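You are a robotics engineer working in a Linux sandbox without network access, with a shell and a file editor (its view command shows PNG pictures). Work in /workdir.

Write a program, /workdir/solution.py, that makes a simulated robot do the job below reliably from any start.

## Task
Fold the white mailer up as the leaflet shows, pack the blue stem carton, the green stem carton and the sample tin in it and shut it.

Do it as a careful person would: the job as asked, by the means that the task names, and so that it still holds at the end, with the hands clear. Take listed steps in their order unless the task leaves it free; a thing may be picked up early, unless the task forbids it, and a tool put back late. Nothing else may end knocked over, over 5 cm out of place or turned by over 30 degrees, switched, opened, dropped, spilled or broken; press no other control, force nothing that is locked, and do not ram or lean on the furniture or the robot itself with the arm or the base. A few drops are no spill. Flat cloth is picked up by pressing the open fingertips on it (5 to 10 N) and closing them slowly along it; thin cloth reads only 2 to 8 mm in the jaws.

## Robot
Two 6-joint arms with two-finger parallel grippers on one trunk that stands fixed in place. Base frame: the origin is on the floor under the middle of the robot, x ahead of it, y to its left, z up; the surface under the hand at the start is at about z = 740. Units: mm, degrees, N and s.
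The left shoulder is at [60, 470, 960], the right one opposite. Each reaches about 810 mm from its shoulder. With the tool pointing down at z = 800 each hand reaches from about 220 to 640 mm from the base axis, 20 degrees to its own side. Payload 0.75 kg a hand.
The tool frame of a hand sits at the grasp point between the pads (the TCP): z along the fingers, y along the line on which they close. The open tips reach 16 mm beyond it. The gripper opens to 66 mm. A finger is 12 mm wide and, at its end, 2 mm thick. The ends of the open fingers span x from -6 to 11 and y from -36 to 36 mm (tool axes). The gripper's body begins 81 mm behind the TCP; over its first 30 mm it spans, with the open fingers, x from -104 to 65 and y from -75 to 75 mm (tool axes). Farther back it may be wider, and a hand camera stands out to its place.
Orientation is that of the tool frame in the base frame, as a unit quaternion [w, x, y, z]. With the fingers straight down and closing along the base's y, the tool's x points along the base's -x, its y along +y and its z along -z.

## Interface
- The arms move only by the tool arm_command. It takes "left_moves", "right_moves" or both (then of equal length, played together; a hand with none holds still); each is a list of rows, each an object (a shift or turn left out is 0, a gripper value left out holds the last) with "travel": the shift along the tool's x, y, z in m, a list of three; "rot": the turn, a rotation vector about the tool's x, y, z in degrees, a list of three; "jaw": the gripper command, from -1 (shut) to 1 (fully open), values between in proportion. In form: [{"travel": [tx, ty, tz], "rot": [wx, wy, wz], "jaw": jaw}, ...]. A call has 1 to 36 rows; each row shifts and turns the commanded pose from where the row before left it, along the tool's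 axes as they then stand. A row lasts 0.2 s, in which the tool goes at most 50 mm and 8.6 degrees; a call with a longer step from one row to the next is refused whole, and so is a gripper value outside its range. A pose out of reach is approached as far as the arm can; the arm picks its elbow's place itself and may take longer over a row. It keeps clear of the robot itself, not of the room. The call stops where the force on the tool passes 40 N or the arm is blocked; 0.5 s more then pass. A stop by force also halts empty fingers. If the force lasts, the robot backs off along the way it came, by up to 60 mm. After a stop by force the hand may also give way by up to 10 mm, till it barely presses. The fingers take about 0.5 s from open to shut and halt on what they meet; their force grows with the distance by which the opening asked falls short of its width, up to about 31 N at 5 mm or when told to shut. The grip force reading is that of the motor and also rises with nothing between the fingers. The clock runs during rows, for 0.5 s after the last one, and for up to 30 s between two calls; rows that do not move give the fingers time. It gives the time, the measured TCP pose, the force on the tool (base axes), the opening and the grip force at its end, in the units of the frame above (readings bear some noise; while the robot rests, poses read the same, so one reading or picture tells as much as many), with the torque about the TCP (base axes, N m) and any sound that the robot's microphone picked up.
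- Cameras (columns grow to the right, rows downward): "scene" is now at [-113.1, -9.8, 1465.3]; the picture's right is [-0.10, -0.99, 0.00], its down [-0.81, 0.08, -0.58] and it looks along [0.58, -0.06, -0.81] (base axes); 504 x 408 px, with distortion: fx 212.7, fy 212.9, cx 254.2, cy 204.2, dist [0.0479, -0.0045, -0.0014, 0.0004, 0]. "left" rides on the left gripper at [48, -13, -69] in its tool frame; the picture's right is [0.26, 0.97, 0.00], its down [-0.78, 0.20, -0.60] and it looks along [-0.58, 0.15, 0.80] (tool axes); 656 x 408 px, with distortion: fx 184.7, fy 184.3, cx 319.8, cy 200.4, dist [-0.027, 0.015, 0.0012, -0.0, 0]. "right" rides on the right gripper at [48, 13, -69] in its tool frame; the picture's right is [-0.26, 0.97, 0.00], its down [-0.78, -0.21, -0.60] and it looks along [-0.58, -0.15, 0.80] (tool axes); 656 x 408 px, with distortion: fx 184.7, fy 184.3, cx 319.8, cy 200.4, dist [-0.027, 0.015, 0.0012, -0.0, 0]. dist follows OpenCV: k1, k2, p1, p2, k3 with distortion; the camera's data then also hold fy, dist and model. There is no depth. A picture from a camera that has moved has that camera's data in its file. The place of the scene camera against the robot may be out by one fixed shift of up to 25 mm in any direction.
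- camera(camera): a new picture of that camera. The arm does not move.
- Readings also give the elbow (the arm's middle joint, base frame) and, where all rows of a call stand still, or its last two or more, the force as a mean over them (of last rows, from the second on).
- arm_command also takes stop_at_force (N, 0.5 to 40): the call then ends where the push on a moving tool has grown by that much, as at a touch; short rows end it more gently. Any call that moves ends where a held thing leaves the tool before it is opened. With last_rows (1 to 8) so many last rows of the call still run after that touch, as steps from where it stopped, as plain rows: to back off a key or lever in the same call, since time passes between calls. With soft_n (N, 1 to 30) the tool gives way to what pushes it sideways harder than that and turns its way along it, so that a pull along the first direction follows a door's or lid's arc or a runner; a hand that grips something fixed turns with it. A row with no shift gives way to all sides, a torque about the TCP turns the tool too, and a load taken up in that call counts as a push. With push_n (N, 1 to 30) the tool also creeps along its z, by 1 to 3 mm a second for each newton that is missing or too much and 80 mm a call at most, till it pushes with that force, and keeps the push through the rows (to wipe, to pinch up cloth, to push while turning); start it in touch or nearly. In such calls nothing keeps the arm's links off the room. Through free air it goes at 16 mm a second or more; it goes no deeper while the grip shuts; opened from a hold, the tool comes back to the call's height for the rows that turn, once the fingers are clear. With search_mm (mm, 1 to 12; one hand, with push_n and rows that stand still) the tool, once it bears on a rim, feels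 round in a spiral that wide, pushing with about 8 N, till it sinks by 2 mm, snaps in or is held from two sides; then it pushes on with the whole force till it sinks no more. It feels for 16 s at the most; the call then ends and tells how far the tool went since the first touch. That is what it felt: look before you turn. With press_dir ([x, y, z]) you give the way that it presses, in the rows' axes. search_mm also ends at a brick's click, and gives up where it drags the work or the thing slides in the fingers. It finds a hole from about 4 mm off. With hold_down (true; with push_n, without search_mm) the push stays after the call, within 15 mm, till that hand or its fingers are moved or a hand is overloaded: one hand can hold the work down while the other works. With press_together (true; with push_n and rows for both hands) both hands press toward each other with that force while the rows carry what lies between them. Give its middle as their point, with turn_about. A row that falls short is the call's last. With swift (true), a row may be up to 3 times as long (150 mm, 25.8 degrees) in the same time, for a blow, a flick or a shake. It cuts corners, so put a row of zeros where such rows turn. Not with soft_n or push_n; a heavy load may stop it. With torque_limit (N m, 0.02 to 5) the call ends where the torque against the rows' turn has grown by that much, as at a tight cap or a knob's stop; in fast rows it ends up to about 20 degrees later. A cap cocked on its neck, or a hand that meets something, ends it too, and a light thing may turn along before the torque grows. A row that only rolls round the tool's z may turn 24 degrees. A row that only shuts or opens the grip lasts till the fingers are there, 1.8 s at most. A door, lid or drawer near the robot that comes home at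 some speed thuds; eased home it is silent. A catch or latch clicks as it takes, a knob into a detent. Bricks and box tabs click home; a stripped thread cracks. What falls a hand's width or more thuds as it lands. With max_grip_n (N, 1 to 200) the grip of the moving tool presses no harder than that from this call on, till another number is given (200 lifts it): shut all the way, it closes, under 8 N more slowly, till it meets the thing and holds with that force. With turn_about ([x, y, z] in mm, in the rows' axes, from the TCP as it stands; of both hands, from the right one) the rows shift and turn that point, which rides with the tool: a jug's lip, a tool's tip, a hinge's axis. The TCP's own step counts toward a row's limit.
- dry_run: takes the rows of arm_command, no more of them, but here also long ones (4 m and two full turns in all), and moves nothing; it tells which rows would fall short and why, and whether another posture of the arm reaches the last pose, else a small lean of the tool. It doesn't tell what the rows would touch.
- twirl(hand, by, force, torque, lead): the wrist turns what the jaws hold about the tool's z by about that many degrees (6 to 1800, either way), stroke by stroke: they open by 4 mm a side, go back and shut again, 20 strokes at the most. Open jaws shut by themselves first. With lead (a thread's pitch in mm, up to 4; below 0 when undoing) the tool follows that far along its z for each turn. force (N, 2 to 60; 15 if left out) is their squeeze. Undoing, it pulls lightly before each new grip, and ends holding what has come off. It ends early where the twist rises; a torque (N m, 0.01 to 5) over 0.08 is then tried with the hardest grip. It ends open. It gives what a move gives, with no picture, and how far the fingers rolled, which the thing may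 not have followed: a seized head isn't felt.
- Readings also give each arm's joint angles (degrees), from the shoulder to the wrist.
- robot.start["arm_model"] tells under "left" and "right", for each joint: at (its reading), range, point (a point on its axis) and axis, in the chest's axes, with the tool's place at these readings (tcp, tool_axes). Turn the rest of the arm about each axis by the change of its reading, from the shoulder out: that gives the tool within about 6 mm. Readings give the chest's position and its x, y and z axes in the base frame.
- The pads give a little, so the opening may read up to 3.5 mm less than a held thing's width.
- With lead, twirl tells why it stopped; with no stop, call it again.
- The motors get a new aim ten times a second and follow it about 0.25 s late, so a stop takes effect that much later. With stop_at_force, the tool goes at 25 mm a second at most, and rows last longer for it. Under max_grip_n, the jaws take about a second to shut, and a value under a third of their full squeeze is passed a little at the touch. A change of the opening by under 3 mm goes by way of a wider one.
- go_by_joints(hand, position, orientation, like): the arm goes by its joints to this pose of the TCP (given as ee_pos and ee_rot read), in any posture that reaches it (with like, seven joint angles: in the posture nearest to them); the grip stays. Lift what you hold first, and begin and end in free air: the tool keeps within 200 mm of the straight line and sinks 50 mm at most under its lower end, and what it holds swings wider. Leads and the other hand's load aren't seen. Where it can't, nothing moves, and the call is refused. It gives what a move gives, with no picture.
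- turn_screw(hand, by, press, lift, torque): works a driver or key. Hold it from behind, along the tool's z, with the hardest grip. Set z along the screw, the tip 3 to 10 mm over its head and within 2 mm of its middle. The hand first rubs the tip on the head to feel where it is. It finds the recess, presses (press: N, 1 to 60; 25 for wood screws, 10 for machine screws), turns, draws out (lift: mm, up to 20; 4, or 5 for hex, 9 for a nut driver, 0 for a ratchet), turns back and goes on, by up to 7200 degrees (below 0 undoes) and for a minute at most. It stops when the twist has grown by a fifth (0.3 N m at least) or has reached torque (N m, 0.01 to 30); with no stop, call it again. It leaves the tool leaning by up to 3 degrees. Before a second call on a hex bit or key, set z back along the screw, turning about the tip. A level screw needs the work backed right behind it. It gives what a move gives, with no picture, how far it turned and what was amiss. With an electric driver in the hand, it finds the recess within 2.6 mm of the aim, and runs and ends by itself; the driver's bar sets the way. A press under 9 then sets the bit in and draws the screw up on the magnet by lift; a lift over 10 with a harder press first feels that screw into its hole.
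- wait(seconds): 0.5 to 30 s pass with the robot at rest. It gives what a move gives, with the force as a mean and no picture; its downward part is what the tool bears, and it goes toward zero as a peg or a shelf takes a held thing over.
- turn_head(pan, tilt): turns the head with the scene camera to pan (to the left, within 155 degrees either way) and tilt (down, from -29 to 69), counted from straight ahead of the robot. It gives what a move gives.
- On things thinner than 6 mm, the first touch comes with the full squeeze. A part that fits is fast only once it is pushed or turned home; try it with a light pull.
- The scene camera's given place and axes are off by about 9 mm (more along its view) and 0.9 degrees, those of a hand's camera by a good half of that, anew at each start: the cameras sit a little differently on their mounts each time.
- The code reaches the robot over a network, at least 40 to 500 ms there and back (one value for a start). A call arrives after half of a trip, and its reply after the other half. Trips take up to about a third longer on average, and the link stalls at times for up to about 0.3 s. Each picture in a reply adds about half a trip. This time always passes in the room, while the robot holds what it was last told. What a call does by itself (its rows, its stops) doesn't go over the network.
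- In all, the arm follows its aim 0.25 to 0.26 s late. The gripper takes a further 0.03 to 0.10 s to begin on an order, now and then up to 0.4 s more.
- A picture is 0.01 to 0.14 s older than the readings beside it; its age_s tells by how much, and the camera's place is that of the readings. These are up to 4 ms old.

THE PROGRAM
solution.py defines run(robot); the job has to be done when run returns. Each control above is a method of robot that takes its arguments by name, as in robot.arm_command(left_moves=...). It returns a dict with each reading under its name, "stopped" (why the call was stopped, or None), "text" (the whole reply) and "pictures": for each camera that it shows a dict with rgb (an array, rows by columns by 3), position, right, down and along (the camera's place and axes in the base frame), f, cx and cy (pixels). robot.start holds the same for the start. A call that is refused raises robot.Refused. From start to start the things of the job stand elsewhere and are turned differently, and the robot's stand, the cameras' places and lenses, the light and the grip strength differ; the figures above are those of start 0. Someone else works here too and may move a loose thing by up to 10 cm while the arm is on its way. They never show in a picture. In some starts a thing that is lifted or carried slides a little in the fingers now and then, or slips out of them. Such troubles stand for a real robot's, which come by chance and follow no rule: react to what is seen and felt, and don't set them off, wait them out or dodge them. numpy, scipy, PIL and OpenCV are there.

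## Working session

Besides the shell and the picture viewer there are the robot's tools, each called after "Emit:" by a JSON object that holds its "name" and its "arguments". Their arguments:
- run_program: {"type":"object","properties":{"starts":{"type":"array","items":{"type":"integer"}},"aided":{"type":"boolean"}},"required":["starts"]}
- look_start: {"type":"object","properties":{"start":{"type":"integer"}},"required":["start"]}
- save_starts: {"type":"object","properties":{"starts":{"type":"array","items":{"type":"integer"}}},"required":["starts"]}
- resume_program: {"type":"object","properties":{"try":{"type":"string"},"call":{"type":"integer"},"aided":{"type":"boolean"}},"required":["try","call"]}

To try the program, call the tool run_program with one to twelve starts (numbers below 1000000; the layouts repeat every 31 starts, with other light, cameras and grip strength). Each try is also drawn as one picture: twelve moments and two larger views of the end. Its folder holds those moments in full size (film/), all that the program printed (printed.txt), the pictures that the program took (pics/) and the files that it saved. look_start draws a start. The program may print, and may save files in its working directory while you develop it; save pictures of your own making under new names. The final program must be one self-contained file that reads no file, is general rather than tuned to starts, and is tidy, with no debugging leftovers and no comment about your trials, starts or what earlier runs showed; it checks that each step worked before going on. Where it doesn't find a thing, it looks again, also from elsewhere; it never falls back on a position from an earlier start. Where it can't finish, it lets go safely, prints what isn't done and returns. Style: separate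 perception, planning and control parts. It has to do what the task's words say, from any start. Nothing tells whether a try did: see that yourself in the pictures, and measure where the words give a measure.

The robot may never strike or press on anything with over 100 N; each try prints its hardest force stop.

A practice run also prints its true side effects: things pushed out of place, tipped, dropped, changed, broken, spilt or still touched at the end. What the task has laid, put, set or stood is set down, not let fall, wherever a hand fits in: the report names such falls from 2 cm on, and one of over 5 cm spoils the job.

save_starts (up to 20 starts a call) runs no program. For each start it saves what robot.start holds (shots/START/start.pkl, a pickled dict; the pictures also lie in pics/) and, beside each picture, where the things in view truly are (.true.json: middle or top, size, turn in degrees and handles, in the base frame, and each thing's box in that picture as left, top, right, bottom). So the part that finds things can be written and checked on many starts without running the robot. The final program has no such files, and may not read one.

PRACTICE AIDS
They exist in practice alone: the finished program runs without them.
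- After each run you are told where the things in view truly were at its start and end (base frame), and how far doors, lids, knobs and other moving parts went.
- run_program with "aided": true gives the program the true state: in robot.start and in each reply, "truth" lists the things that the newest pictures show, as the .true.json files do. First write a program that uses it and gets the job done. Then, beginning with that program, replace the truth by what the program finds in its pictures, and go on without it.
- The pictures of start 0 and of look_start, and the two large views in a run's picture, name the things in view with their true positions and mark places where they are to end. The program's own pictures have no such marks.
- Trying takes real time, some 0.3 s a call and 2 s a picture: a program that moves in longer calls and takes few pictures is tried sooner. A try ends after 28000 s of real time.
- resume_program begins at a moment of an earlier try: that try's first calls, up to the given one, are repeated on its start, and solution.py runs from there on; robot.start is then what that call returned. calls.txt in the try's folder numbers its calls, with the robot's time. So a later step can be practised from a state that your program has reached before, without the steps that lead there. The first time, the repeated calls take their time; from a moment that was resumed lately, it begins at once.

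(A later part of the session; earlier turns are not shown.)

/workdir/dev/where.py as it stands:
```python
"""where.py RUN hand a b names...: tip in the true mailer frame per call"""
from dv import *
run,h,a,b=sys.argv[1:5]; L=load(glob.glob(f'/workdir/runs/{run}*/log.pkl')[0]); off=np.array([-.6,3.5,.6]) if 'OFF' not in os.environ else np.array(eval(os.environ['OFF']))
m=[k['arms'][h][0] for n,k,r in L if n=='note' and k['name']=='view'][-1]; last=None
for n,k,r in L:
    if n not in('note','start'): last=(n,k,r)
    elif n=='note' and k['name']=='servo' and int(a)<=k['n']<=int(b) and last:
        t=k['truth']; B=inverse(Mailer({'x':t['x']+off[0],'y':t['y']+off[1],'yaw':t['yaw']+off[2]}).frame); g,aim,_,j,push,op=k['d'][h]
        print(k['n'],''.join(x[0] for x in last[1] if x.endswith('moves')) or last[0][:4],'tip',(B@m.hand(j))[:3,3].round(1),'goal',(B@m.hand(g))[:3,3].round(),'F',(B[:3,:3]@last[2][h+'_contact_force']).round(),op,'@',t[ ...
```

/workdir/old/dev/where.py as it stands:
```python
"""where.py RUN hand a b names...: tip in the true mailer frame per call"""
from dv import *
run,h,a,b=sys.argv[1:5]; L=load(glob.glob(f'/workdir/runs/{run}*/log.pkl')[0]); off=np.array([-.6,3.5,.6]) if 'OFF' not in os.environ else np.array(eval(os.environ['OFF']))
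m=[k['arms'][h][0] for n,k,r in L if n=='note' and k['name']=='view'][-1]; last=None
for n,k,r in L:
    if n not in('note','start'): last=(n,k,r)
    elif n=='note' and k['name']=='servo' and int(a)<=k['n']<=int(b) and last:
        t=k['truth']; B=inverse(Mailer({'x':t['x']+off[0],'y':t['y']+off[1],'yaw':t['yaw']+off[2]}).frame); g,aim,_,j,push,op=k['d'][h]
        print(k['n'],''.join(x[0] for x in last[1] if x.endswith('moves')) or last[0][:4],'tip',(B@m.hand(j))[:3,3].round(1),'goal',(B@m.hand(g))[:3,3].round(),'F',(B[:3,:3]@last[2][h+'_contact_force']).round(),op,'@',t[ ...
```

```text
truly, parts that move: white mailer left inner wall turns from 90 (shut) to 0 (open) degrees: 0 at the start, 0 to 0.3 on the way, 0.1 at the end; white mailer left wall top turns from 90 (shut) to 0 (open) degrees: 0 at the start, -0.3 to 1.4 on the way, -0.2 at the end; white mailer left outer wall turns from 90 (shut) to 0 (open) degrees: -0 at the start, -0.1 to 3.2 on the way, 0.6 at the end; white mailer left back ear turns from 90 (shut) to 0 (open) degrees: 0 at the start, -66.1 to 0.1 on the way, -27.5 at the end; white mailer left front ear turns from 90 (shut) to 0 (open) degrees: -0 at the start, -40.6 to -0 on the way, -18.8 at the end; white mailer right inner wall turns from 90 (shut) to 0 (open) degrees: 0 at the start, -0.2 to 119 on the way, 92.1 at the end; white mailer left lid wing turns from 90 (shut) to 0 (open) degrees: 0 at the start, 0 to 0 on the way, 0 at the end; white mailer right wall top turns from 90 (shut) to 0 (open) degrees: 0 at the start, -9.4 to 67.5 on the way, 13.5 at the end

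start 88: the program ran to its end; ended at 1640 s after 672 calls; force stops 0; side effects: none; picture: runs/079_start88/film.png
truly, at the start (base frame, mm): white mailer middle [409.0, -123.0, 741.0], turned -114.0 degrees; blue stem carton middle [401.0, 156.0, 749.0], turned 1.0 degrees; white mailer inside top [413.0, -124.0, 743.0], turned -114.0 degrees; green stem carton middle [354.0, -388.0, 749.0], turned -6.0 degrees; sample tin middle [459.0, -354.0, 748.0], turned -70.0 degrees; white mailer left front ear middle [376.0, 11.0, 741.0], turned to -0.0 degrees (shut 90.0, open 0.0); white mailer front wall middle [331.0, -88.0, 741.0], turned to 0.0 degrees (shut 90.0, open 0.0); white mailer left outer wall middle [458.0, -13.0, 741.0], turned to -0.0 degrees (shut 90.0, open 0.0); white mailer right inner wall middle [332.0, -296.0, 741.0], turned to 0.0 degrees (shut 90.0, open 0.0); white mailer right front ear middle [288.0, -188.0, 741.0], turned to -0.0 degrees (shut 90.0, open 0.0); white mailer left wall top middle [472.0, 19.0, 741.0], turned to 0.0 degrees (shut 90.0, open 0.0); white mailer right wall top middle [346.0, -264.0, 741.0], turned to 0.0 degrees (shut 90.0, open 0.0); white mailer left inner wall middle [486.0, 50.0, 741.0], turned to 0.0 degrees (shut 90.0, open 0.0); white mailer right back ear middle [442.0, -256.0, 741.0], turned to 0.0 degrees (shut 90.0, open 0.0); white mailer right outer wall middle [360.0, -232.0, 741.0], turned to -0.0 degrees (shut 90.0, open 0.0); white mailer right lid wing middle [523.0, -283.0, 741.0], turned to 0.0 degrees (shut 90.0, open 0.0)
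truly, at the end (base frame, mm): white mailer middle [383.0, -13.0, 742.0], turned -89.0 degrees; white mailer right wall top middle [384.0, -98.0, 805.0], turned to 82.0 degrees (shut 90.0, open 0.0); white mailer right outer wall middle [384.0, -101.0, 773.0], turned to 89.6 degrees (shut 90.0, open 0.0); white mailer right inner wall middle [384.0, -94.0, 774.0], turned to 97.3 degrees (shut 90.0, open 0.0); white mailer right lid wing middle [385.0, -90.0, 779.0], turned to 89.1 degrees (shut 90.0, open 0.0); white mailer left wall top middle [381.0, 72.0, 804.0], turned to 95.0 degrees (shut 90.0, open 0.0); white mailer left outer wall middle [381.0, 76.0, 773.0], turned to 89.6 degrees (shut 90.0, open 0.0); white mailer left lid wing middle [383.0, 65.0, 779.0], turned to 88.5 degrees (shut 90.0, open 0.0); white mailer lid middle [383.0, -13.0, 802.0], turned to 91.2 degrees (shut 90.0, open 0.0); white mailer front wall middle [328.0, -14.0, 773.0], turned to 89.1 degrees (shut 90.0, open 0.0); white mailer tuck flap middle [331.0, -14.0, 772.0], turned to 88.4 degrees (shut 90.0, open 0.0)
truly, parts that move: white mailer left front ear turns from 90 (shut) to 0 (open) degrees: -0 at the start, -38.9 to 165 on the way, 89.5 at the end; white mailer front wall turns from 90 (shut) to 0 (open) degrees: 0 at the start, 0 to 151.3 on the way, 89.1 at the end; white mailer left outer wall turns from 90 (shut) to 0 (open) degrees: -0 at the start, -0.2 to 90.4 on the way, 89.6 at the end; white mailer right inner wall turns from 90 (shut) to 0 (open) degrees: 0 at the start, -0.1 to 106.4 on the way, 97.3 at the end; white mailer right front ear turns from 90 (shut) to 0 (open) degrees: -0 at the start, -38.7 to 151.8 on the way, 89.5 at the end; white mailer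 left wall top turns from 90 (shut) to 0 (open) degrees: 0 at the start, -0.1 to 98.2 on the way, 95 at the end; white mailer right wall top turns from 90 (shut) to 0 (open) degrees: 0 at the start, -0.5 to 99.1 on the way, 82 at the end; white mailer left inner wall turns from 90 (shut) to 0 (open) degrees: 0 at the start, -0.1 to 108.1 on the way, 84.9 at the end

start 62: the program ran to its end; ended at 1546 s after 699 calls; force stops 0; side effects: none; picture: runs/079_start62/film.png
truly, at the start (base frame, mm): white mailer middle [350.0, -94.0, 741.0], turned -97.0 degrees; blue stem carton middle [372.0, 167.0, 749.0], turned -6.0 degrees; white mailer inside top [354.0, -94.0, 743.0], turned -97.0 degrees; green stem carton middle [377.0, -355.0, 749.0], turned 40.0 degrees; sample tin middle [520.0, -342.0, 748.0], turned -61.0 degrees; white mailer right inner wall middle [327.0, -282.0, 741.0], turned to 0.0 degrees (shut 90.0, open 0.0); white mailer right wall top middle [331.0, -248.0, 741.0], turned to 0.0 degrees (shut 90.0, open 0.0); white mailer left front ear middle [279.0, 24.0, 741.0], turned to -0.0 degrees (shut 90.0, open 0.0); white mailer right back ear middle [420.0, -212.0, 741.0], turned to 0.0 degrees (shut 90.0, open 0.0); white mailer right outer wall middle [335.0, -213.0, 741.0], turned to -0.0 degrees (shut 90.0, open 0.0); white mailer left outer wall middle [364.0, 25.0, 741.0], turned to -0.0 degrees (shut 90.0, open 0.0); white mailer left wall top middle [369.0, 60.0, 741.0], turned to 0.0 degrees (shut 90.0, open 0.0); white mailer left inner wall middle [373.0, 94.0, 741.0], turned to 0.0 degrees (shut 90.0, open 0.0); white mailer right lid wing middle [506.0, -214.0, 741.0], turned to 0.0 degrees (shut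 90.0, open 0.0); white mailer front wall middle [265.0, -83.0, 741.0], turned to 0.0 degrees (shut 90.0, open 0.0); white mailer left back ear middle [446.0, 4.0, 741.0], turned to 0.0 degrees (shut 90.0, open 0.0)
truly, at the end (base frame, mm): white mailer middle [390.0, -7.0, 742.0], turned -91.0 degrees; white mailer inside top [394.0, -7.0, 743.0], turned -91.0 degrees; white mailer right wall top middle [388.0, -92.0, 805.0], turned to 81.4 degrees (shut 90.0, open 0.0); white mailer left wall top middle [391.0, 78.0, 804.0], turned to 95.0 degrees (shut 90.0, open 0.0); white mailer right outer wall middle [388.0, -96.0, 773.0], turned to 89.6 degrees (shut 90.0, open 0.0); white mailer right inner wall middle [388.0, -89.0, 775.0], turned to 97.8 degrees (shut 90.0, open 0.0); white mailer right lid wing middle [390.0, -85.0, 779.0], turned to 89.1 degrees (shut 90.0, open 0.0); white mailer left outer wall middle [391.0, 81.0, 773.0], turned to 89.6 degrees (shut 90.0, open 0.0); white mailer left lid wing middle [393.0, 70.0, 779.0], turned to 89.0 degrees (shut 90.0, open 0.0); white mailer lid middle [391.0, -7.0, 802.0], turned to 92.0 degrees (shut 90.0, open 0.0)
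truly, parts that move: white mailer right inner wall turns from 90 (shut) to 0 (open) degrees: 0 at the start, -0.1 to 108.9 on the way, 97.8 at the end; white mailer right wall top turns from 90 (shut) to 0 (open) degrees: 0 at the start, -0.1 to 98.8 on the way, 81.4 at the end; white mailer left front ear turns from 90 (shut) to 0 (open) degrees: -0 at the start, -43.4 to 165.5 on the way, 89.5 at the end; white mailer right back ear turns from 90 (shut) to 0 (open) degrees: 0 at the start, -70.1 to 144.4 on the way, 89.5 at the end; white mailer right outer wall turns from 90 (shut) to 0 (open) degrees: -0 at the start, -0.2 to 90.4 on the way, 89.6 at the end; white mailer left outer wall turns from 90 (shut) to 0 (open) degrees: -0 at the start, -0.7 to 90.4 on the way, 89.6 at the end; white mailer left wall top turns from 90 (shut) to 0 (open) degrees: 0 at the start, -0.1 to 99 on the way, 95 at the end; white mailer left inner wall turns from 90 (shut) to 0 (open) degrees: 0 at the start, -0.1 to 108.9 on the way, 84.3 at the end

start 63: the program ran to its end; ended at 1632 s after 674 calls; force stops 0; side effects: none; picture: runs/079_start63/film.png
truly, at the start (base frame, mm): white mailer middle [318.0, -144.0, 741.0], turned -98.0 degrees; blue stem carton middle [356.0, 150.0, 749.0], turned 15.0 degrees; white mailer inside top [322.0, -144.0, 743.0], turned -98.0 degrees; green stem carton middle [296.0, -434.0, 749.0], turned -9.0 degrees; sample tin middle [468.0, -374.0, 748.0], turned -92.0 degrees; white mailer left front ear middle [251.0, -24.0, 741.0], turned to -0.0 degrees (shut 90.0, open 0.0); white mailer left wall top middle [341.0, 10.0, 741.0], turned to 0.0 degrees (shut 90.0, open 0.0); white mailer left outer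 wall middle [336.0, -25.0, 741.0], turned to -0.0 degrees (shut 90.0, open 0.0); white mailer left inner wall middle [345.0, 44.0, 741.0], turned to 0.0 degrees (shut 90.0, open 0.0); white mailer left back ear middle [417.0, -48.0, 741.0], turned to 0.0 degrees (shut 90.0, open 0.0); white mailer front wall middle [234.0, -132.0, 741.0], turned to -0.0 degrees (shut 90.0, open 0.0); white mailer back wall middle [403.0, -156.0, 741.0], turned to -0.0 degrees (shut 90.0, open 0.0); white mailer left lid wing middle [501.0, -69.0, 741.0], turned to 0.0 degrees (shut 90.0, open 0.0); white mailer right front ear middle [220.0, -239.0, 741.0], turned to -0.0 degrees (shut 90.0, open 0.0); white mailer lid middle [486.0, -168.0, 741.0], turned to -0.0 degrees (shut 90.0, open 0.0); white mailer right outer wall middle [301.0, -262.0, 741.0], turned to -0.0 degrees (shut 90.0, open 0.0)
truly, at the end (base frame, mm): white mailer middle [382.0, -16.0, 742.0], turned -90.0 degrees; white mailer inside top [386.0, -16.0, 743.0], turned -90.0 degrees; white mailer right wall top middle [382.0, -101.0, 805.0], turned to 81.5 degrees (shut 90.0, open 0.0); white mailer right outer wall middle [382.0, -104.0, 773.0], turned to 89.6 degrees (shut 90.0, open 0.0); white mailer right inner wall middle [382.0, -97.0, 775.0], turned to 97.7 degrees (shut 90.0, open 0.0); white mailer right lid wing middle [384.0, -93.0, 779.0], turned to 89.1 degrees (shut 90.0, open 0.0); white mailer left wall top middle [382.0, 70.0, 804.0], turned to 95.0 degrees (shut 90.0, open 0.0); white mailer left outer wall middle [382.0, 73.0, 773.0], turned to 89.6 degrees (shut 90.0, open 0.0); white mailer left inner wall middle [382.0, 66.0, 773.0], turned to 84.7 degrees (shut 90.0, open 0.0); white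 mailer left lid wing middle [384.0, 62.0, 779.0], turned to 88.6 degrees (shut 90.0, open 0.0); white mailer lid middle [383.0, -16.0, 802.0], turned to 92.3 degrees (shut 90.0, open 0.0); white mailer front wall middle [327.0, -15.0, 773.0], turned to 88.4 degrees (shut 90.0, open 0.0); white mailer tuck flap middle [331.0, -15.0, 772.0], turned to 87.2 degrees (shut 90.0, open 0.0)
truly, parts that move: white mailer left front ear turns from 90 (shut) to 0 (open) degrees: -0 at the start, -44.2 to 168.3 on the way, 89.5 at the end; white mailer left wall top turns from 90 (shut) to 0 (open) degrees: 0 at the start, -0.3 to 98.9 on the way, 95 at the end; white mailer left outer wall turns from 90 (shut) to 0 (open) degrees: -0 at the start, -0.2 to 90.4 on the way, 89.6 at the end; white mailer left inner wall turns from 90 (shut) to 0 (open) degrees: 0 at the start, -0.1 to 107.6 on the way, 84.7 at the end; white mailer left back ear turns from 90 (shut) to 0 (open) degrees: 0 at the start, -59.1 to 151.8 on the way, 89.4 at the end; white mailer front wall turns from 90 (shut) to 0 (open) degrees: -0 at the start, -0 to 152.8 on the way, 88.4 at the end; white mailer back wall turns from 90 (shut) to 0 (open) degrees: -0 at the start, -0 to 157 on the way, 90.1 at the end; white mailer left lid wing turns from 90 (shut) to 0 (open) degrees: 0 at the start, -16.4 to 148.4 on the way, 88.6 at the end

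start 64: the program ran to its end; ended at 1631 s after 724 calls; force stops 0; side effects: none; picture: runs/079_start64/film.png
truly, at the start (base frame, mm): white mailer middle [387.0, -107.0, 741.0], turned -127.0 degrees; blue stem carton middle [357.0, 125.0, 749.0], turned -9.0 degrees; white mailer inside top [390.0, -110.0, 743.0], turned -127.0 degrees; green stem carton middle [336.0, -411.0, 749.0], turned -7.0 degrees; sample tin middle [364.0, -324.0, 748.0], turned -118.0 degrees; white mailer front wall middle [319.0, -56.0, 741.0], turned to 0.0 degrees (shut 90.0, open 0.0); white mailer left front ear middle [384.0, 30.0, 741.0], turned to -0.0 degrees (shut 90.0, open 0.0); white mailer right front ear middle [254.0, -144.0, 741.0], turned to -0.0 degrees (shut 90.0, open 0.0); white mailer left outer wall middle [459.0, -11.0, 741.0], turned to -0.0 degrees (shut 90.0, open 0.0); white mailer left wall top middle [479.0, 17.0, 741.0], turned to 0.0 degrees (shut 90.0, open 0.0); white mailer right outer wall middle [315.0, -203.0, 741.0], turned to -0.0 degrees (shut 90.0, open 0.0); white mailer left inner wall middle [500.0, 44.0, 741.0], turned to 0.0 degrees (shut 90.0, open 0.0); white mailer back wall middle [455.0, -159.0, 741.0], turned to -0.0 degrees (shut 90.0, open 0.0); white mailer right wall top middle [294.0, -231.0, 741.0], turned to 0.0 degrees (shut 90.0, open 0.0); white mailer left back ear middle [519.0, -70.0, 741.0], turned to 0.0 degrees (shut 90.0, open 0.0); white mailer right inner wall middle [274.0, -259.0, 741.0], turned to 0.0 degrees (shut 90.0, open 0.0)
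truly, at the end (base frame, mm): white mailer middle [389.0, -13.0, 741.0], turned -89.0 degrees; white mailer inside top [393.0, -13.0, 743.0], turned -89.0 degrees; white mailer right wall top middle [390.0, -99.0, 805.0], turned to 82.8 degrees (shut 90.0, open 0.0); white mailer right outer wall middle [390.0, -102.0, 773.0], turned to 89.6 degrees (shut 90.0, open 0.0); white mailer left wall top middle [388.0, 72.0, 804.0], turned to 94.8 degrees (shut 90.0, open 0.0); white mailer right inner wall middle [390.0, -95.0, 774.0], turned to 96.5 degrees (shut 90.0, open 0.0); white mailer right lid wing middle [391.0, -91.0, 779.0], turned to 89.1 degrees (shut 90.0, open 0.0); white mailer left outer wall middle [388.0, 75.0, 773.0], turned to 89.6 degrees (shut 90.0, open 0.0); white mailer left inner wall middle [388.0, 69.0, 773.0], turned to 85.5 degrees (shut 90.0, open 0.0); white mailer left lid wing middle [389.0, 64.0, 779.0], turned to 88.0 degrees (shut 90.0, open 0.0); white mailer lid middle [389.0, -13.0, 802.0], turned to 91.2 degrees (shut 90.0, open 0.0); white mailer front wall middle [334.0, -14.0, 773.0], turned to 88.9 degrees (shut 90.0, open 0.0); white mailer tuck flap middle [338.0, -14.0, 772.0], turned to 88.3 degrees (shut 90.0, open 0.0)
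truly, parts that move: white mailer front wall turns from 90 (shut) to 0 (open) degrees: 0 at the start, 0 to 152.2 on the way, 88.9 at the end; white mailer left front ear turns from 90 (shut) to 0 (open) degrees: -0 at the start, -42.4 to 169 on the way, 89.5 at the end; white mailer right front ear turns from 90 (shut) to 0 (open) degrees: -0 at the start, -42.2 to 158.5 on the way, 89.5 at the end; white mailer left outer wall turns from 90 (shut) to 0 (open) degrees: -0 at the start, -0.1 to 90.4 on the way, 89.6 at the end; white mailer left wall top turns from 90 (shut) to 0 (open) degrees: 0 at the start, 0 to 99.1 on the way, 94.8 at the end; white mailer right outer wall turns from 90 (shut) to 0 (open) degrees: -0 at the start, -0.1 to 90.4 on the way, 89.6 at the end; white mailer left inner wall turns from 90 (shut) to 0 (open) degrees: 0 at the start, 0 to 109 on the way, 85.5 at the end; white mailer back wall turns from 90 (shut) to 0 (open) degrees: -0 at the start, -0 to 160.1 on the way, 91.2 at the end

start 65: the program ran to its end; ended at 1468 s after 683 calls; force stops 0; side effects: none; picture: runs/079_start65/film.png
truly, at the start (base frame, mm): white mailer middle [386.0, -112.0, 741.0], turned -122.0 degrees; blue stem carton middle [370.0, 134.0, 749.0], turned 9.0 degrees; white mailer inside top [389.0, -114.0, 743.0], turned -122.0 degrees; green stem carton middle [403.0, -448.0, 749.0], turned -3.0 degrees; sample tin middle [481.0, -391.0, 748.0], turned -89.0 degrees; white mailer left front ear middle [371.0, 24.0, 741.0], turned to -0.0 degrees (shut 90.0, open 0.0); white mailer front wall middle [313.0, -67.0, 741.0], turned to 0.0 degrees (shut 90.0, open 0.0); white mailer left outer wall middle [449.0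, -10.0, 741.0], turned to -0.0 degrees (shut 90.0, open 0.0); white mailer left wall top middle [467.0, 19.0, 741.0], turned to 0.0 degrees (shut 90.0, open 0.0); white mailer left inner wall middle [485.0, 48.0, 741.0], turned to 0.0 degrees (shut 90.0, open 0.0); white mailer right inner wall middle [286.0, -273.0, 741.0], turned to 0.0 degrees (shut 90.0, open 0.0); white mailer right wall top middle [304.0, -244.0, 741.0], turned to 0.0 degrees (shut 90.0, open 0.0); white mailer right back ear middle [400.0, -249.0, 741.0], turned to 0.0 degrees (shut 90.0, open 0.0); white mailer right outer wall middle [322.0, -214.0, 741.0], turned to -0.0 degrees (shut 90.0, open 0.0); white mailer left back ear middle [514.0, -64.0, 741.0], turned to 0.0 degrees (shut 90.0, open 0.0); white mailer right lid wing middle [477.0, -287.0, 741.0], turned to 0.0 degrees (shut 90.0, open 0.0)
truly, at the end (base frame, mm): white mailer middle [389.0, 6.0, 742.0], turned -90.0 degrees; white mailer inside top [393.0, 6.0, 743.0], turned -90.0 degrees; white mailer left wall top middle [388.0, 92.0, 804.0], turned to 95.0 degrees (shut 90.0, open 0.0); white mailer right wall top middle [389.0, -79.0, 805.0], turned to 81.4 degrees (shut 90.0, open 0.0); white mailer left outer wall middle [388.0, 95.0, 773.0], turned to 89.6 degrees (shut 90.0, open 0.0); white mailer right outer wall middle [389.0, -82.0, 773.0], turned to 89.6 degrees (shut 90.0, open 0.0); white mailer left inner wall middle [388.0, 88.0, 773.0], turned to 84.4 degrees (shut 90.0, open 0.0); white mailer left lid wing middle [390.0, 83.0, 779.0], turned to 90.3 degrees (shut 90.0, open 0.0); white mailer right inner wall middle [389.0, -75.0, 775.0], turned to 97.9 degrees (shut 90.0, open 0.0); white mailer right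 lid wing middle [391.0, -70.0, 779.0], turned to 92.1 degrees (shut 90.0, open 0.0); white mailer lid middle [390.0, 6.0, 802.0], turned to 92.1 degrees (shut 90.0, open 0.0)
truly, parts that move: white mailer left front ear turns from 90 (shut) to 0 (open) degrees: -0 at the start, -42.5 to 167.5 on the way, 89.5 at the end; white mailer front wall turns from 90 (shut) to 0 (open) degrees: 0 at the start, 0 to 152.4 on the way, 88.7 at the end; white mailer left outer wall turns from 90 (shut) to 0 (open) degrees: -0 at the start, -0.5 to 90.4 on the way, 89.6 at the end; white mailer left wall top turns from 90 (shut) to 0 (open) degrees: 0 at the start, -0.3 to 99.3 on the way, 95 at the end; white mailer left inner wall turns from 90 (shut) to 0 (open) degrees: 0 at the start, 0 to 107.9 on the way, 84.4 at the end; white mailer right inner wall turns from 90 (shut) to 0 (open) degrees: 0 at the start, -0.1 to 110.8 on the way, 97.9 at the end; white mailer right wall top turns from 90 (shut) to 0 (open) degrees: 0 at the start, -0.3 to 99.6 on the way, 81.4 at the end; white mailer right back ear turns from 90 (shut) to 0 (open) degrees: 0 at the start, -70.3 to 145.9 on the way, 89.5 at the end

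start 66: the program ran to its end; ended at 1762 s after 681 calls; force stops 0; side effects: none; picture: runs/079_start66/film.png
truly, at the start (base frame, mm): white mailer middle [416.0, -152.0, 741.0], turned -109.0 degrees; blue stem carton middle [469.0, 131.0, 749.0], turned -5.0 degrees; white mailer inside top [420.0, -153.0, 743.0], turned -109.0 degrees; green stem carton middle [305.0, -432.0, 749.0], turned -14.0 degrees; sample tin middle [458.0, -416.0, 748.0], turned -98.0 degrees; white mailer right inner wall middle [355.0, -331.0, 741.0], turned to 0.0 degrees (shut 90.0, open 0.0); white mailer right wall top middle [366.0, -298.0, 741.0], turned to 0.0 degrees (shut 90.0, open 0.0); white mailer right outer wall middle [377.0, -265.0, 741.0], turned to -0.0 degrees (shut 90.0, open 0.0); white mailer right front ear middle [301.0, -228.0, 741.0], turned to -0.0 degrees (shut 90.0, open 0.0); white mailer right back ear middle [461.0, -282.0, 741.0], turned to 0.0 degrees (shut 90.0, open 0.0); white mailer left front ear middle [372.0, -22.0, 741.0], turned to -0.0 degrees (shut 90.0, open 0.0); white mailer left wall top middle [466.0, -5.0, 741.0], turned to 0.0 degrees (shut 90.0, open 0.0); white mailer left outer wall middle [455.0, -38.0, 741.0], turned to -0.0 degrees (shut 90.0, open 0.0); white mailer left inner wall middle [477.0, 27.0, 741.0], turned to 0.0 degrees (shut 90.0, open 0.0); white mailer right lid wing middle [544.0, -302.0, 741.0], turned to 0.0 degrees (shut 90.0, open 0.0); white mailer front wall middle [336.0, -124.0, 741.0], turned to 0.0 degrees (shut 90.0, open 0.0)
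truly, at the end (base frame, mm): white mailer middle [389.0, -13.0, 742.0], turned -90.0 degrees; white mailer inside top [393.0, -13.0, 743.0], turned -90.0 degrees; white mailer right wall top middle [388.0, -98.0, 805.0], turned to 82.2 degrees (shut 90.0, open 0.0); white mailer right outer wall middle [388.0, -102.0, 773.0], turned to 89.6 degrees (shut 90.0, open 0.0); white mailer right inner wall middle [388.0, -95.0, 774.0], turned to 97.1 degrees (shut 90.0, open 0.0); white mailer right lid wing middle [389.0, -91.0, 779.0], turned to 89.1 degrees (shut 90.0, open 0.0); white mailer left wall top middle [389.0, 72.0, 804.0], turned to 94.9 degrees (shut 90.0, open 0.0); white mailer left outer wall middle [389.0, 75.0, 773.0], turned to 89.6 degrees (shut 90.0, open 0.0); white mailer left inner wall middle [389.0, 68.0, 773.0], turned to 84.4 degrees (shut 90.0, open 0.0); white mailer left lid wing middle [390.0, 64.0, 779.0], turned to 89.0 degrees (shut 90.0, open 0.0); white mailer lid middle [389.0, -13.0, 802.0], turned to 91.1 degrees (shut 90.0, open 0.0); white mailer front wall middle [334.0, -13.0, 773.0], turned to 88.0 degrees (shut 90.0, open 0.0); white mailer tuck flap middle [337.0, -13.0, 772.0], turned to 88.4 degrees (shut 90.0, open 0.0)
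truly, parts that move: white mailer right inner wall turns from 90 (shut) to 0 (open) degrees: 0 at the start, -0.3 to 109.6 on the way, 97.1 at the end; white mailer right wall top turns from 90 (shut) to 0 (open) degrees: 0 at the start, 0 to 99.1 on the way, 82.2 at the end; white mailer right outer wall turns from 90 (shut) to 0 (open) degrees: -0 at the start, -0.2 to 90.4 on the way, 89.6 at the end; white mailer right front ear turns from 90 (shut) to 0 (open) degrees: -0 at the start, -44.2 to 152.7 on the way, 89.5 at the end; white mailer right back ear turns from 90 (shut) to 0 (open) degrees: 0 at the start, -68.7 to 145.5 on the way, 89.5 at the end; white mailer left front ear turns from 90 (shut) to 0 (open) degrees: -0 at the start, -44.2 to 168.4 on the way, 89.5 at the end; white mailer left wall top turns from 90 (shut) to 0 (open) degrees: 0 at the start, 0 to 99.2 on the way, 94.9 at the end; white mailer left outer wall turns from 90 (shut) to 0 (open) degrees: -0 at the start, -0.6 to 90.4 on the way, 89.6 at the end
```

```bash
cd /workdir && cat s; ./s 079 | cut -c1-220
```

```text
#!/bin/bash
# s RUN: compact step summary
for d in /workdir/runs/${1}_*; do echo "== ${d##*/}"; grep -v "look\|spot\|far -\|click" $d/out.txt | sed -E 's/ t[0-9]+ real[0-9]*//; s/the //g; s/stopped in row [0-9]+ //; s/: force on tool.*/ 40N/; s/: held thing.*/ held/; s/Trouble while trying to [^:]*/TROUBLE/; s/ (stem carton|wall|ear in|flap)//g; s/^# //; s/right/R/g; s/left/L/g; s/fold //; s/sample //' | grep -v "put green aside\|put tin aside\|find mailer" | cut -c1-130 | tr '\n' '|' ; echo; done; date +%T
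== 079_start59
67 put blue aside|92 lay blank straight|118 raise back|151 raise front|189 stand back up|217 stand front up|236 R back|256 R front|267 lock R side|316 L back|351 L front|367 lock L side|STOP 389 (L hand) held|403 fetch b
== 079_start60
65 put blue aside|91 lay blank straight|112 raise back|144 raise front|181 stand back up|209 stand front up|228 R back|248 R front|259 lock R side|307 L back|  RECENTRE 307 {x 389.9, y -6.3, yaw -85.7}|351 L front|362 lo
== 079_start61
69 put blue aside|92 lay blank straight|127 raise back|160 raise front|199 stand back up|227 stand front up|246 R back|266 R front|277 lock R side|331 L back|361 L front|372 lock L side|406 fetch blue from behind lid|  !
== 079_start62
68 put blue aside|111 lay blank straight|132 raise back|164 raise front|200 stand back up|228 stand front up|246 R back|266 R front|277 lock R side|325 L back|  RECENTRE 325 {x 391.5, y -7.5, yaw -85.8}|364 L front|375 l
== 079_start63
65 put blue aside|106 lay blank straight|139 raise back|171 raise front|207 stand back up|234 stand front up|252 R back|272 R front|283 lock R side|333 L back|  RECENTRE 333 {x 391.3, y -12.4, yaw -85.8}|375 L front|386 
== 079_start64
68 put blue aside|109 lay blank straight|142 raise back|176 raise front|212 stand back up|239 stand front up|257 R back|277 R front|288 lock R side|339 L back|373 L front|384 lock L side|419 fetch blue from behind lid|  
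== 079_start65
68 put blue aside|93 lay blank straight|128 raise back|160 raise front|196 stand back up|222 stand front up|240 R back|260 R front|271 lock R side|330 L back|356 L front|367 lock L side|399 fetch blue from behind lid|  !
== 079_start66
66 put blue aside|89 lay blank straight|117 raise back|149 raise front|186 stand back up|212 stand front up|229 R back|249 R front|260 lock R side|STOP 297 (R hand) held|314 L back|346 L front|357 lock L side|389 lock L 
== 079_start81
68 put blue aside|91 lay blank straight|112 raise back|146 raise front|182 stand back up|209 stand front up|229 R back|249 R front|260 lock R side|308 L back|337 L front|348 lock L side|381 fetch blue from behind lid|  !
== 079_start82
67 put blue aside|89 lay blank straight|117 raise back|151 raise front|188 stand back up|214 stand front up|232 R back|252 R front|263 lock R side|311 L back|  RECENTRE 311 {x 391.1, y -6.4, yaw -85.4}|356 L front|367 lo
== 079_start87
69 put blue aside|92 lay blank straight|125 raise back|157 raise front|193 stand back up|220 stand front up|238 R back|258 R front|269 lock R side|  RECENTRE 269 {x 388.4, y -7.2, yaw -85.9}|360 lock R side|384 lock R si
== 079_start88
67 put blue aside|99 lay blank straight|127 raise back|160 raise front|195 stand back up|222 stand front up|240 R back|260 R front|271 lock R side|325 L back|355 L front|366 lock L side|400 fetch blue from behind lid|  !
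04:05:19
```

```bash
cd /workdir && sed -n '/^# 269/,$p' runs/079_start87/out.txt | cut -c1-170 | head -24; echo; sed -n '/^# 403/,$p' runs/079_start59/out.txt | cut -c1-190 | head -50
```

```text
# 269 lock the right side wall t710 real902
  RECENTRE 269 {x 388.4, y -7.2, yaw -85.9}
279 look 0.88 @388,-5,-86.2 err -1,2,1
286 look 0.92 @384,-11,-90.3 err -2,1,1
291 look 0.92 @384,-10,-90.3 err -2,2,1
309 look 0.89 @386,-10,-89.5 err -1,2,1 front 90 back 93
313 look 0.86 @386,-10,-89.3 err -1,2,1
325 look 0.84 @389,-9,-87.4 err -2,2,1 front 90 back 78 Rwing 0?(TRUE 16) Router 32
335 look 0.80 @389,-9,-87.5 err -2,2,1 front 90 back 93 Rwing 0?(TRUE 16)
360 look 0.79 @387,-11,-88.2 err -2,1,1 front 91 back 93?(TRUE 81) Rwing 0?(TRUE 70) Router 54 Rtop 48(TRUE 37) Rinner 62(TRUE 72)
# 360 lock the right side wall t957 real1245
384 look 0.73 @387,-13,-88.4 err -2,0,1 front 90 back 84 Rwing 0?(TRUE 70) Router 59 Rtop 47(TRUE 37) Rinner 71
# 384 lock the right side wall t1007 real1311
395 look 0.70 @387,-14,-88.4 err -2,-0,1 front 91 back 89?(TRUE 92) Rwing 0?(TRUE 69) Rtop 47(TRUE 39) Rinner 71(TRUE 78)
STOP 402 stopped in row 5 (right hand): the force on the tool passed its limit at 40 N (the readings are
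Trouble while trying to lock the right side wall: a hand met more force than it may
  at ['do:63', 'close_side:272', 'roll_side:285', 'move:212', 'follow:209', 'play:186', 'send:139']
417 look 0.86 @393,-9,-85.8 err 0,3,0 back 86 Lbe -33?(TRUE -28) Rwing 0?(TRUE 68) Router 57?(TRUE 70) Rtop 47?(TRUE 14) Rinner 71?(TRUE 92)
424 look 0.74 @391,-10,-86.1 err -2,2,-0 Lbe -28 Rwing 0?(TRUE 68) Router 57?(TRUE 70) Rtop 47?(TRUE 14) Rinner 71?(TRUE 92)
427 look 0.80 @391,-10,-86.1 err -2,2,-0 Rwing 65 Router 57?(TRUE 70) Rtop 47?(TRUE 14) Rinner 71?(TRUE 92)
# 427 lock the right side wall t1122 real1440
# 427 EXC StepFailed('3 attempts were not enough') ['dv.py:76', '70_job.py:69']

# 403 fetch the blue stem carton from behind the lid t919 real1293
407 spot b 558,172,-0 true 562,165,0 z749
  !! 415 left joint step [ 2.  2.  3. 25.  5. 26.] pitch 11
416 look 0.93 @385,-20,-87.4 err -0,6,1 Router 94?(TRUE 90) Rtop 81?(TRUE 89) Rinner 98?(TRUE 90)
423 spot b 341,155,3 true 345,149,2 z749
# 423 bend the lid back t958 real1344
434 look 0.57 @384,-23,-88.6 err -1,2,-1 lid -46? Router 94?(TRUE 90) Rtop 81?(TRUE 90) Rinner 98?(TRUE 90)
439 look 0.76 @383,-20,-87.6 err -2,5,0 back 87(TRUE 84) lid -51 Router 94?(TRUE 90) Rtop 81?(TRUE 90) Rinner 98?(TRUE 90)
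# 439 pack the blue stem carton t1000 real1406
446 spot b 342,155,3 true 345,149,2 z749
452 look 0.94 @386,-23,-86.7 err 1,2,1 back 87(TRUE 84) lid -48(TRUE -44) Router 94?(TRUE 90) Rtop 81?(TRUE 89) Rinner 98?(TRUE 90)
457 look 0.85 @384,-19,-87.9 err -1,6,0 lid -48(TRUE -44) Router 94?(TRUE 90) Rtop 81?(TRUE 89) Rinner 98?(TRUE 90)
466 spot b 386,-23,-87 true 388,-28,-87 z752
468 look 0.72 @383,-19,-87.0 err -1,6,1 back 87(TRUE 84) Router 94?(TRUE 90) Rtop 81?(TRUE 89) Rinner 98(TRUE 90)
# 468 push the blue stem carton to the back t1049 real1462
481 look 0.69 @393,-19,-85.2 err -1,7,1 Router 94(TRUE 90) Rtop 81?(TRUE 89) Rinner 98(TRUE 90)
482 spot b 417,-22,88 true 420,-30,88 z752
# 482 push the blue stem carton to the back t1066 real1487
  RECENTRE 482 {x 392.6, y -19.1, yaw -85.2}
490 look 0.76 @392,-19,-85.1 err -2,7,1 Router 96(TRUE 90) Rtop 81(TRUE 89) Rinner 99(TRUE 90)
499 look 0.76 @383,-13,-90.6 err -1,7,1 Router 96?(TRUE 90) Rtop 81?(TRUE 89) Rinner 99?(TRUE 90)
512 look 0.65 @387,-15,-90.9 err -1,6,1 Router 96?(TRUE 90) Rtop 81?(TRUE 89) Rinner 98(TRUE 90)
513 spot b 412,-21,83 true 413,-27,82 z752
# 513 push the blue stem carton to the back t1120 real1541
STOP 523 stopped in row 2 (left hand): the force on the tool passed its limit at 40 N (the readings are 
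Trouble while trying to push the blue stem carton to the back: a hand met more force than it may
  at ['do:63', 'push_to_back:365', 'grip:249', 'send:139']
STOP 527 stopped in row 5 (left hand): the force on the tool passed its limit at 40 N (the readings are 
536 look 0.92 @387,-15,-91.1 err -1,6,1 Router 96?(TRUE 90) Rtop 81?(TRUE 89) Rinner 98?(TRUE 90)
543 look 0.75 @386,-15,-91.0 err -2,6,1 lid -46(TRUE -43) Router 96(TRUE 90) Rtop 81?(TRUE 89) Rinner 98?(TRUE 90)
# 543 push the blue stem carton to the back t1172 real1594
# 543 EXC StepFailed('3 attempts were not enough') ['dv.py:76', '70_job.py:69']
```

```bash
cd /workdir/dev && OFF=-2,2,1 python3 where.py 079_start87 right 316 323 back lid "right wing" "right outer" "right top" "right inner" "right back ear" | cut -c1-170;  OFF=-2,2,1 python3 where.py 079_start87 right 337 346 back lid "right wing" "right outer" "right top" "right inner" "right back ear" | cut -c1-170; cat mont.py | head -20
```

```text
316 r tip [196.5  -8.4   1.2] goal [190.  -9.   1.] F [ 9. -2. 15.] 47.0 @ 388.0 -12.0 -90.0 0 92.5 1.4 0.4 0.1 -0.2 -0.1 87.0
317 r tip [182.7  -5.7  52.1] goal [ 88.  -5. 125.] F [ 4. -2. -8.] 46.2 @ 388.0 -12.0 -89.0 0 92.5 1.4 0.4 12.2 12.6 11.8 87.0
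318 r tip [141.8  -4.1 103.8] goal [ 88.  -5. 125.] F [ 13. -10.   1.] 45.9 @ 388.0 -12.0 -89.0 0 92.3 1.4 0.4 45.1 10.0 9.2 87.0
319 r tip [103.7  -2.9 126.2] goal [ 90. -12. 125.] F [19. -8.  2.] 46.7 @ 392.0 -10.0 -87.0 2 81.5 1.4 23.2 59.1 12.6 12.3 87.3
320 r tip [100.2  -3.8 124.7] goal [ 89. -10. 125.] F [ 5. -4. -2.] 65.9 @ 391.0 -11.0 -88.0 0 78.7 1.4 15.8 65.1 6.0 5.5 87.1
321 r tip [156.8 -13.7 146. ] goal [159. -12. 145.] F [-11.  13.  -2.] 65.9 @ 391.0 -11.0 -88.0 0 78.7 1.4 15.8 65.1 0.6 0.7 87.1
322 r tip [157.3 -14.  145.9] goal [159. -12. 145.] F [-11.  10.  -2.] 65.9 @ 391.0 -11.0 -88.0 0 78.7 1.4 15.8 65.1 0.6 0.7 87.1
337 r tip [231.9 -19.4 100.7] goal [236. -21. 103.] F [-4. 13. -4.] 65.9 @ 391.0 -11.0 -88.0 0 92.5 1.4 15.8 31.5 0.5 0.7 87.5
338 r tip [236.3 -20.1 102. ] goal [235. -21. 103.] F [-4. 12. -4.] 65.9 @ 391.0 -12.0 -88.0 0 92.5 1.4 15.8 31.5 0.5 0.7 87.5
339 r tip [234.6 -19.8  34.1] goal [235. -21.  33.] F [-0.  4.  5.] 65.9 @ 391.0 -12.0 -88.0 0 92.5 1.4 15.8 31.5 0.5 0.7 87.5
340 r tip [116.6  -2.7 102.8] goal [112.  -4. 103.] F [ 11. -10.   1.] 65.6 @ 390.0 -12.0 -88.0 0 77.2 1.4 90.0 90.4 3.8 2.5 90.2
341 r tip [69.6 -6.  28.6] goal [72. -6. 25.] F [ 10. -10.   4.] 42.7 @ 390.0 -12.0 -88.0 0 78.4 -1.2 76.9 88.8 67.5 70.7 91.2
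342 r tip [71.9 -5.7 25.1] goal [72. -6. 25.] F [ 11. -10.   5.] 36.7 @ 390.0 -12.0 -88.0 0 78.6 -1.1 79.1 89.3 65.5 80.8 91.7
343 r tip [74.6 -4.5 12.5] goal [75. -6. 10.] F [-4.  3.  7.] 31.3 @ 390.0 -12.0 -88.0 0 78.7 -1.1 76.6 89.2 63.4 94.3 90.1
344 r tip [85.  -4.4  9.3] goal [84. -7. 10.] F [10. -6.  2.] 8.4 @ 390.0 -12.0 -88.0 0 79.5 -1.1 71.2 90.2 62.0 117.7 89.9
345 r tip [84.9 -4.4  9.3] goal [84. -7. 10.] F [ 8. -6.  2.] 8.4 @ 390.0 -12.0 -88.0 0 80.2 -1.1 71.4 90.3 61.4 118.3 89.9
346 r tip [85.3 -4.4 10.2] goal [84. -7. 10.] F [15. -9.  4.] 8.4 @ 390.0 -12.0 -88.0 0 80.5 -1.1 86.4 90.3 62.4 117.3 89.9
import sys,glob,os
from PIL import Image,ImageDraw
def mont(files,cols=2,scale=1.0,out='/workdir/pics/m.png',gamma=1.0):
    ims=[]
    for f in files:
        im=Image.open(f).convert('RGB')
        if f.endswith('left.png') or f.endswith('right.png'): im=im.rotate(180)
        if gamma!=1: im=im.point(lambda v:255*(v/255)**gamma)
        im=im.resize((int(im.width*scale),int(im.height*scale)),Image.LANCZOS)
        ImageDraw.Draw(im).text((3,3),os.path.basename(f),fill=(255,255,0)); ims.append(im)
    w=max(i.width for i in ims);h=max(i.height for i in ims)
    W=Image.new('RGB',(w*min(cols,len(ims)),h*((len(ims)+cols-1)//cols)))
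    for i,im in enumerate(ims): W.paste(im,((i%cols)*w,(i//cols)*h))
    W.save(out)
if __name__=='__main__':
    mont(sys.argv[4:],int(sys.argv[1]),float(sys.argv[2]),gamma=float(sys.argv[3]))
```

```bash
cd /workdir && ls && wc -l src/* && cat solution.py && cat s o
```

```text
build.py
ck
dev
final.py
o
old
pics
runs
s
shots
solution.py
src
start0
summ.py
   112 src/00_head.py
    95 src/10_card.py
    27 src/15_things.py
   141 src/20_arm.py
   448 src/30_vision.py
    67 src/35_things.py
   253 src/40_control.py
   172 src/50_plan.py
   227 src/55_folds.py
   126 src/57_table.py
   317 src/60_workplace.py
   454 src/70_job.py
  2439 total
import sys; sys.path.insert(0,'/workdir/dev')
from dv import *
def run(robot): go(robot,ck=(),attempts=3)
#!/bin/bash
# s RUN: compact step summary
for d in /workdir/runs/${1}_*; do echo "== ${d##*/}"; grep -v "look\|spot\|far -\|click" $d/out.txt | sed -E 's/ t[0-9]+ real[0-9]*//; s/the //g; s/stopped in row [0-9]+ //; s/: force on tool.*/ 40N/; s/: held thing.*/ held/; s/Trouble while trying to [^:]*/TROUBLE/; s/ (stem carton|wall|ear in|flap)//g; s/^# //; s/right/R/g; s/left/L/g; s/fold //; s/sample //' | grep -v "put green aside\|put tin aside\|find mailer" | cut -c1-130 | tr '\n' '|' ; echo; done; date +%T
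#!/bin/bash
d=$(ls -d /workdir/runs/* | tail -1); n=$(basename $d | cut -d_ -f1); for d in /workdir/runs/${n}_*; do echo "== $d"; cat $d/out.txt; done; date +%T
```

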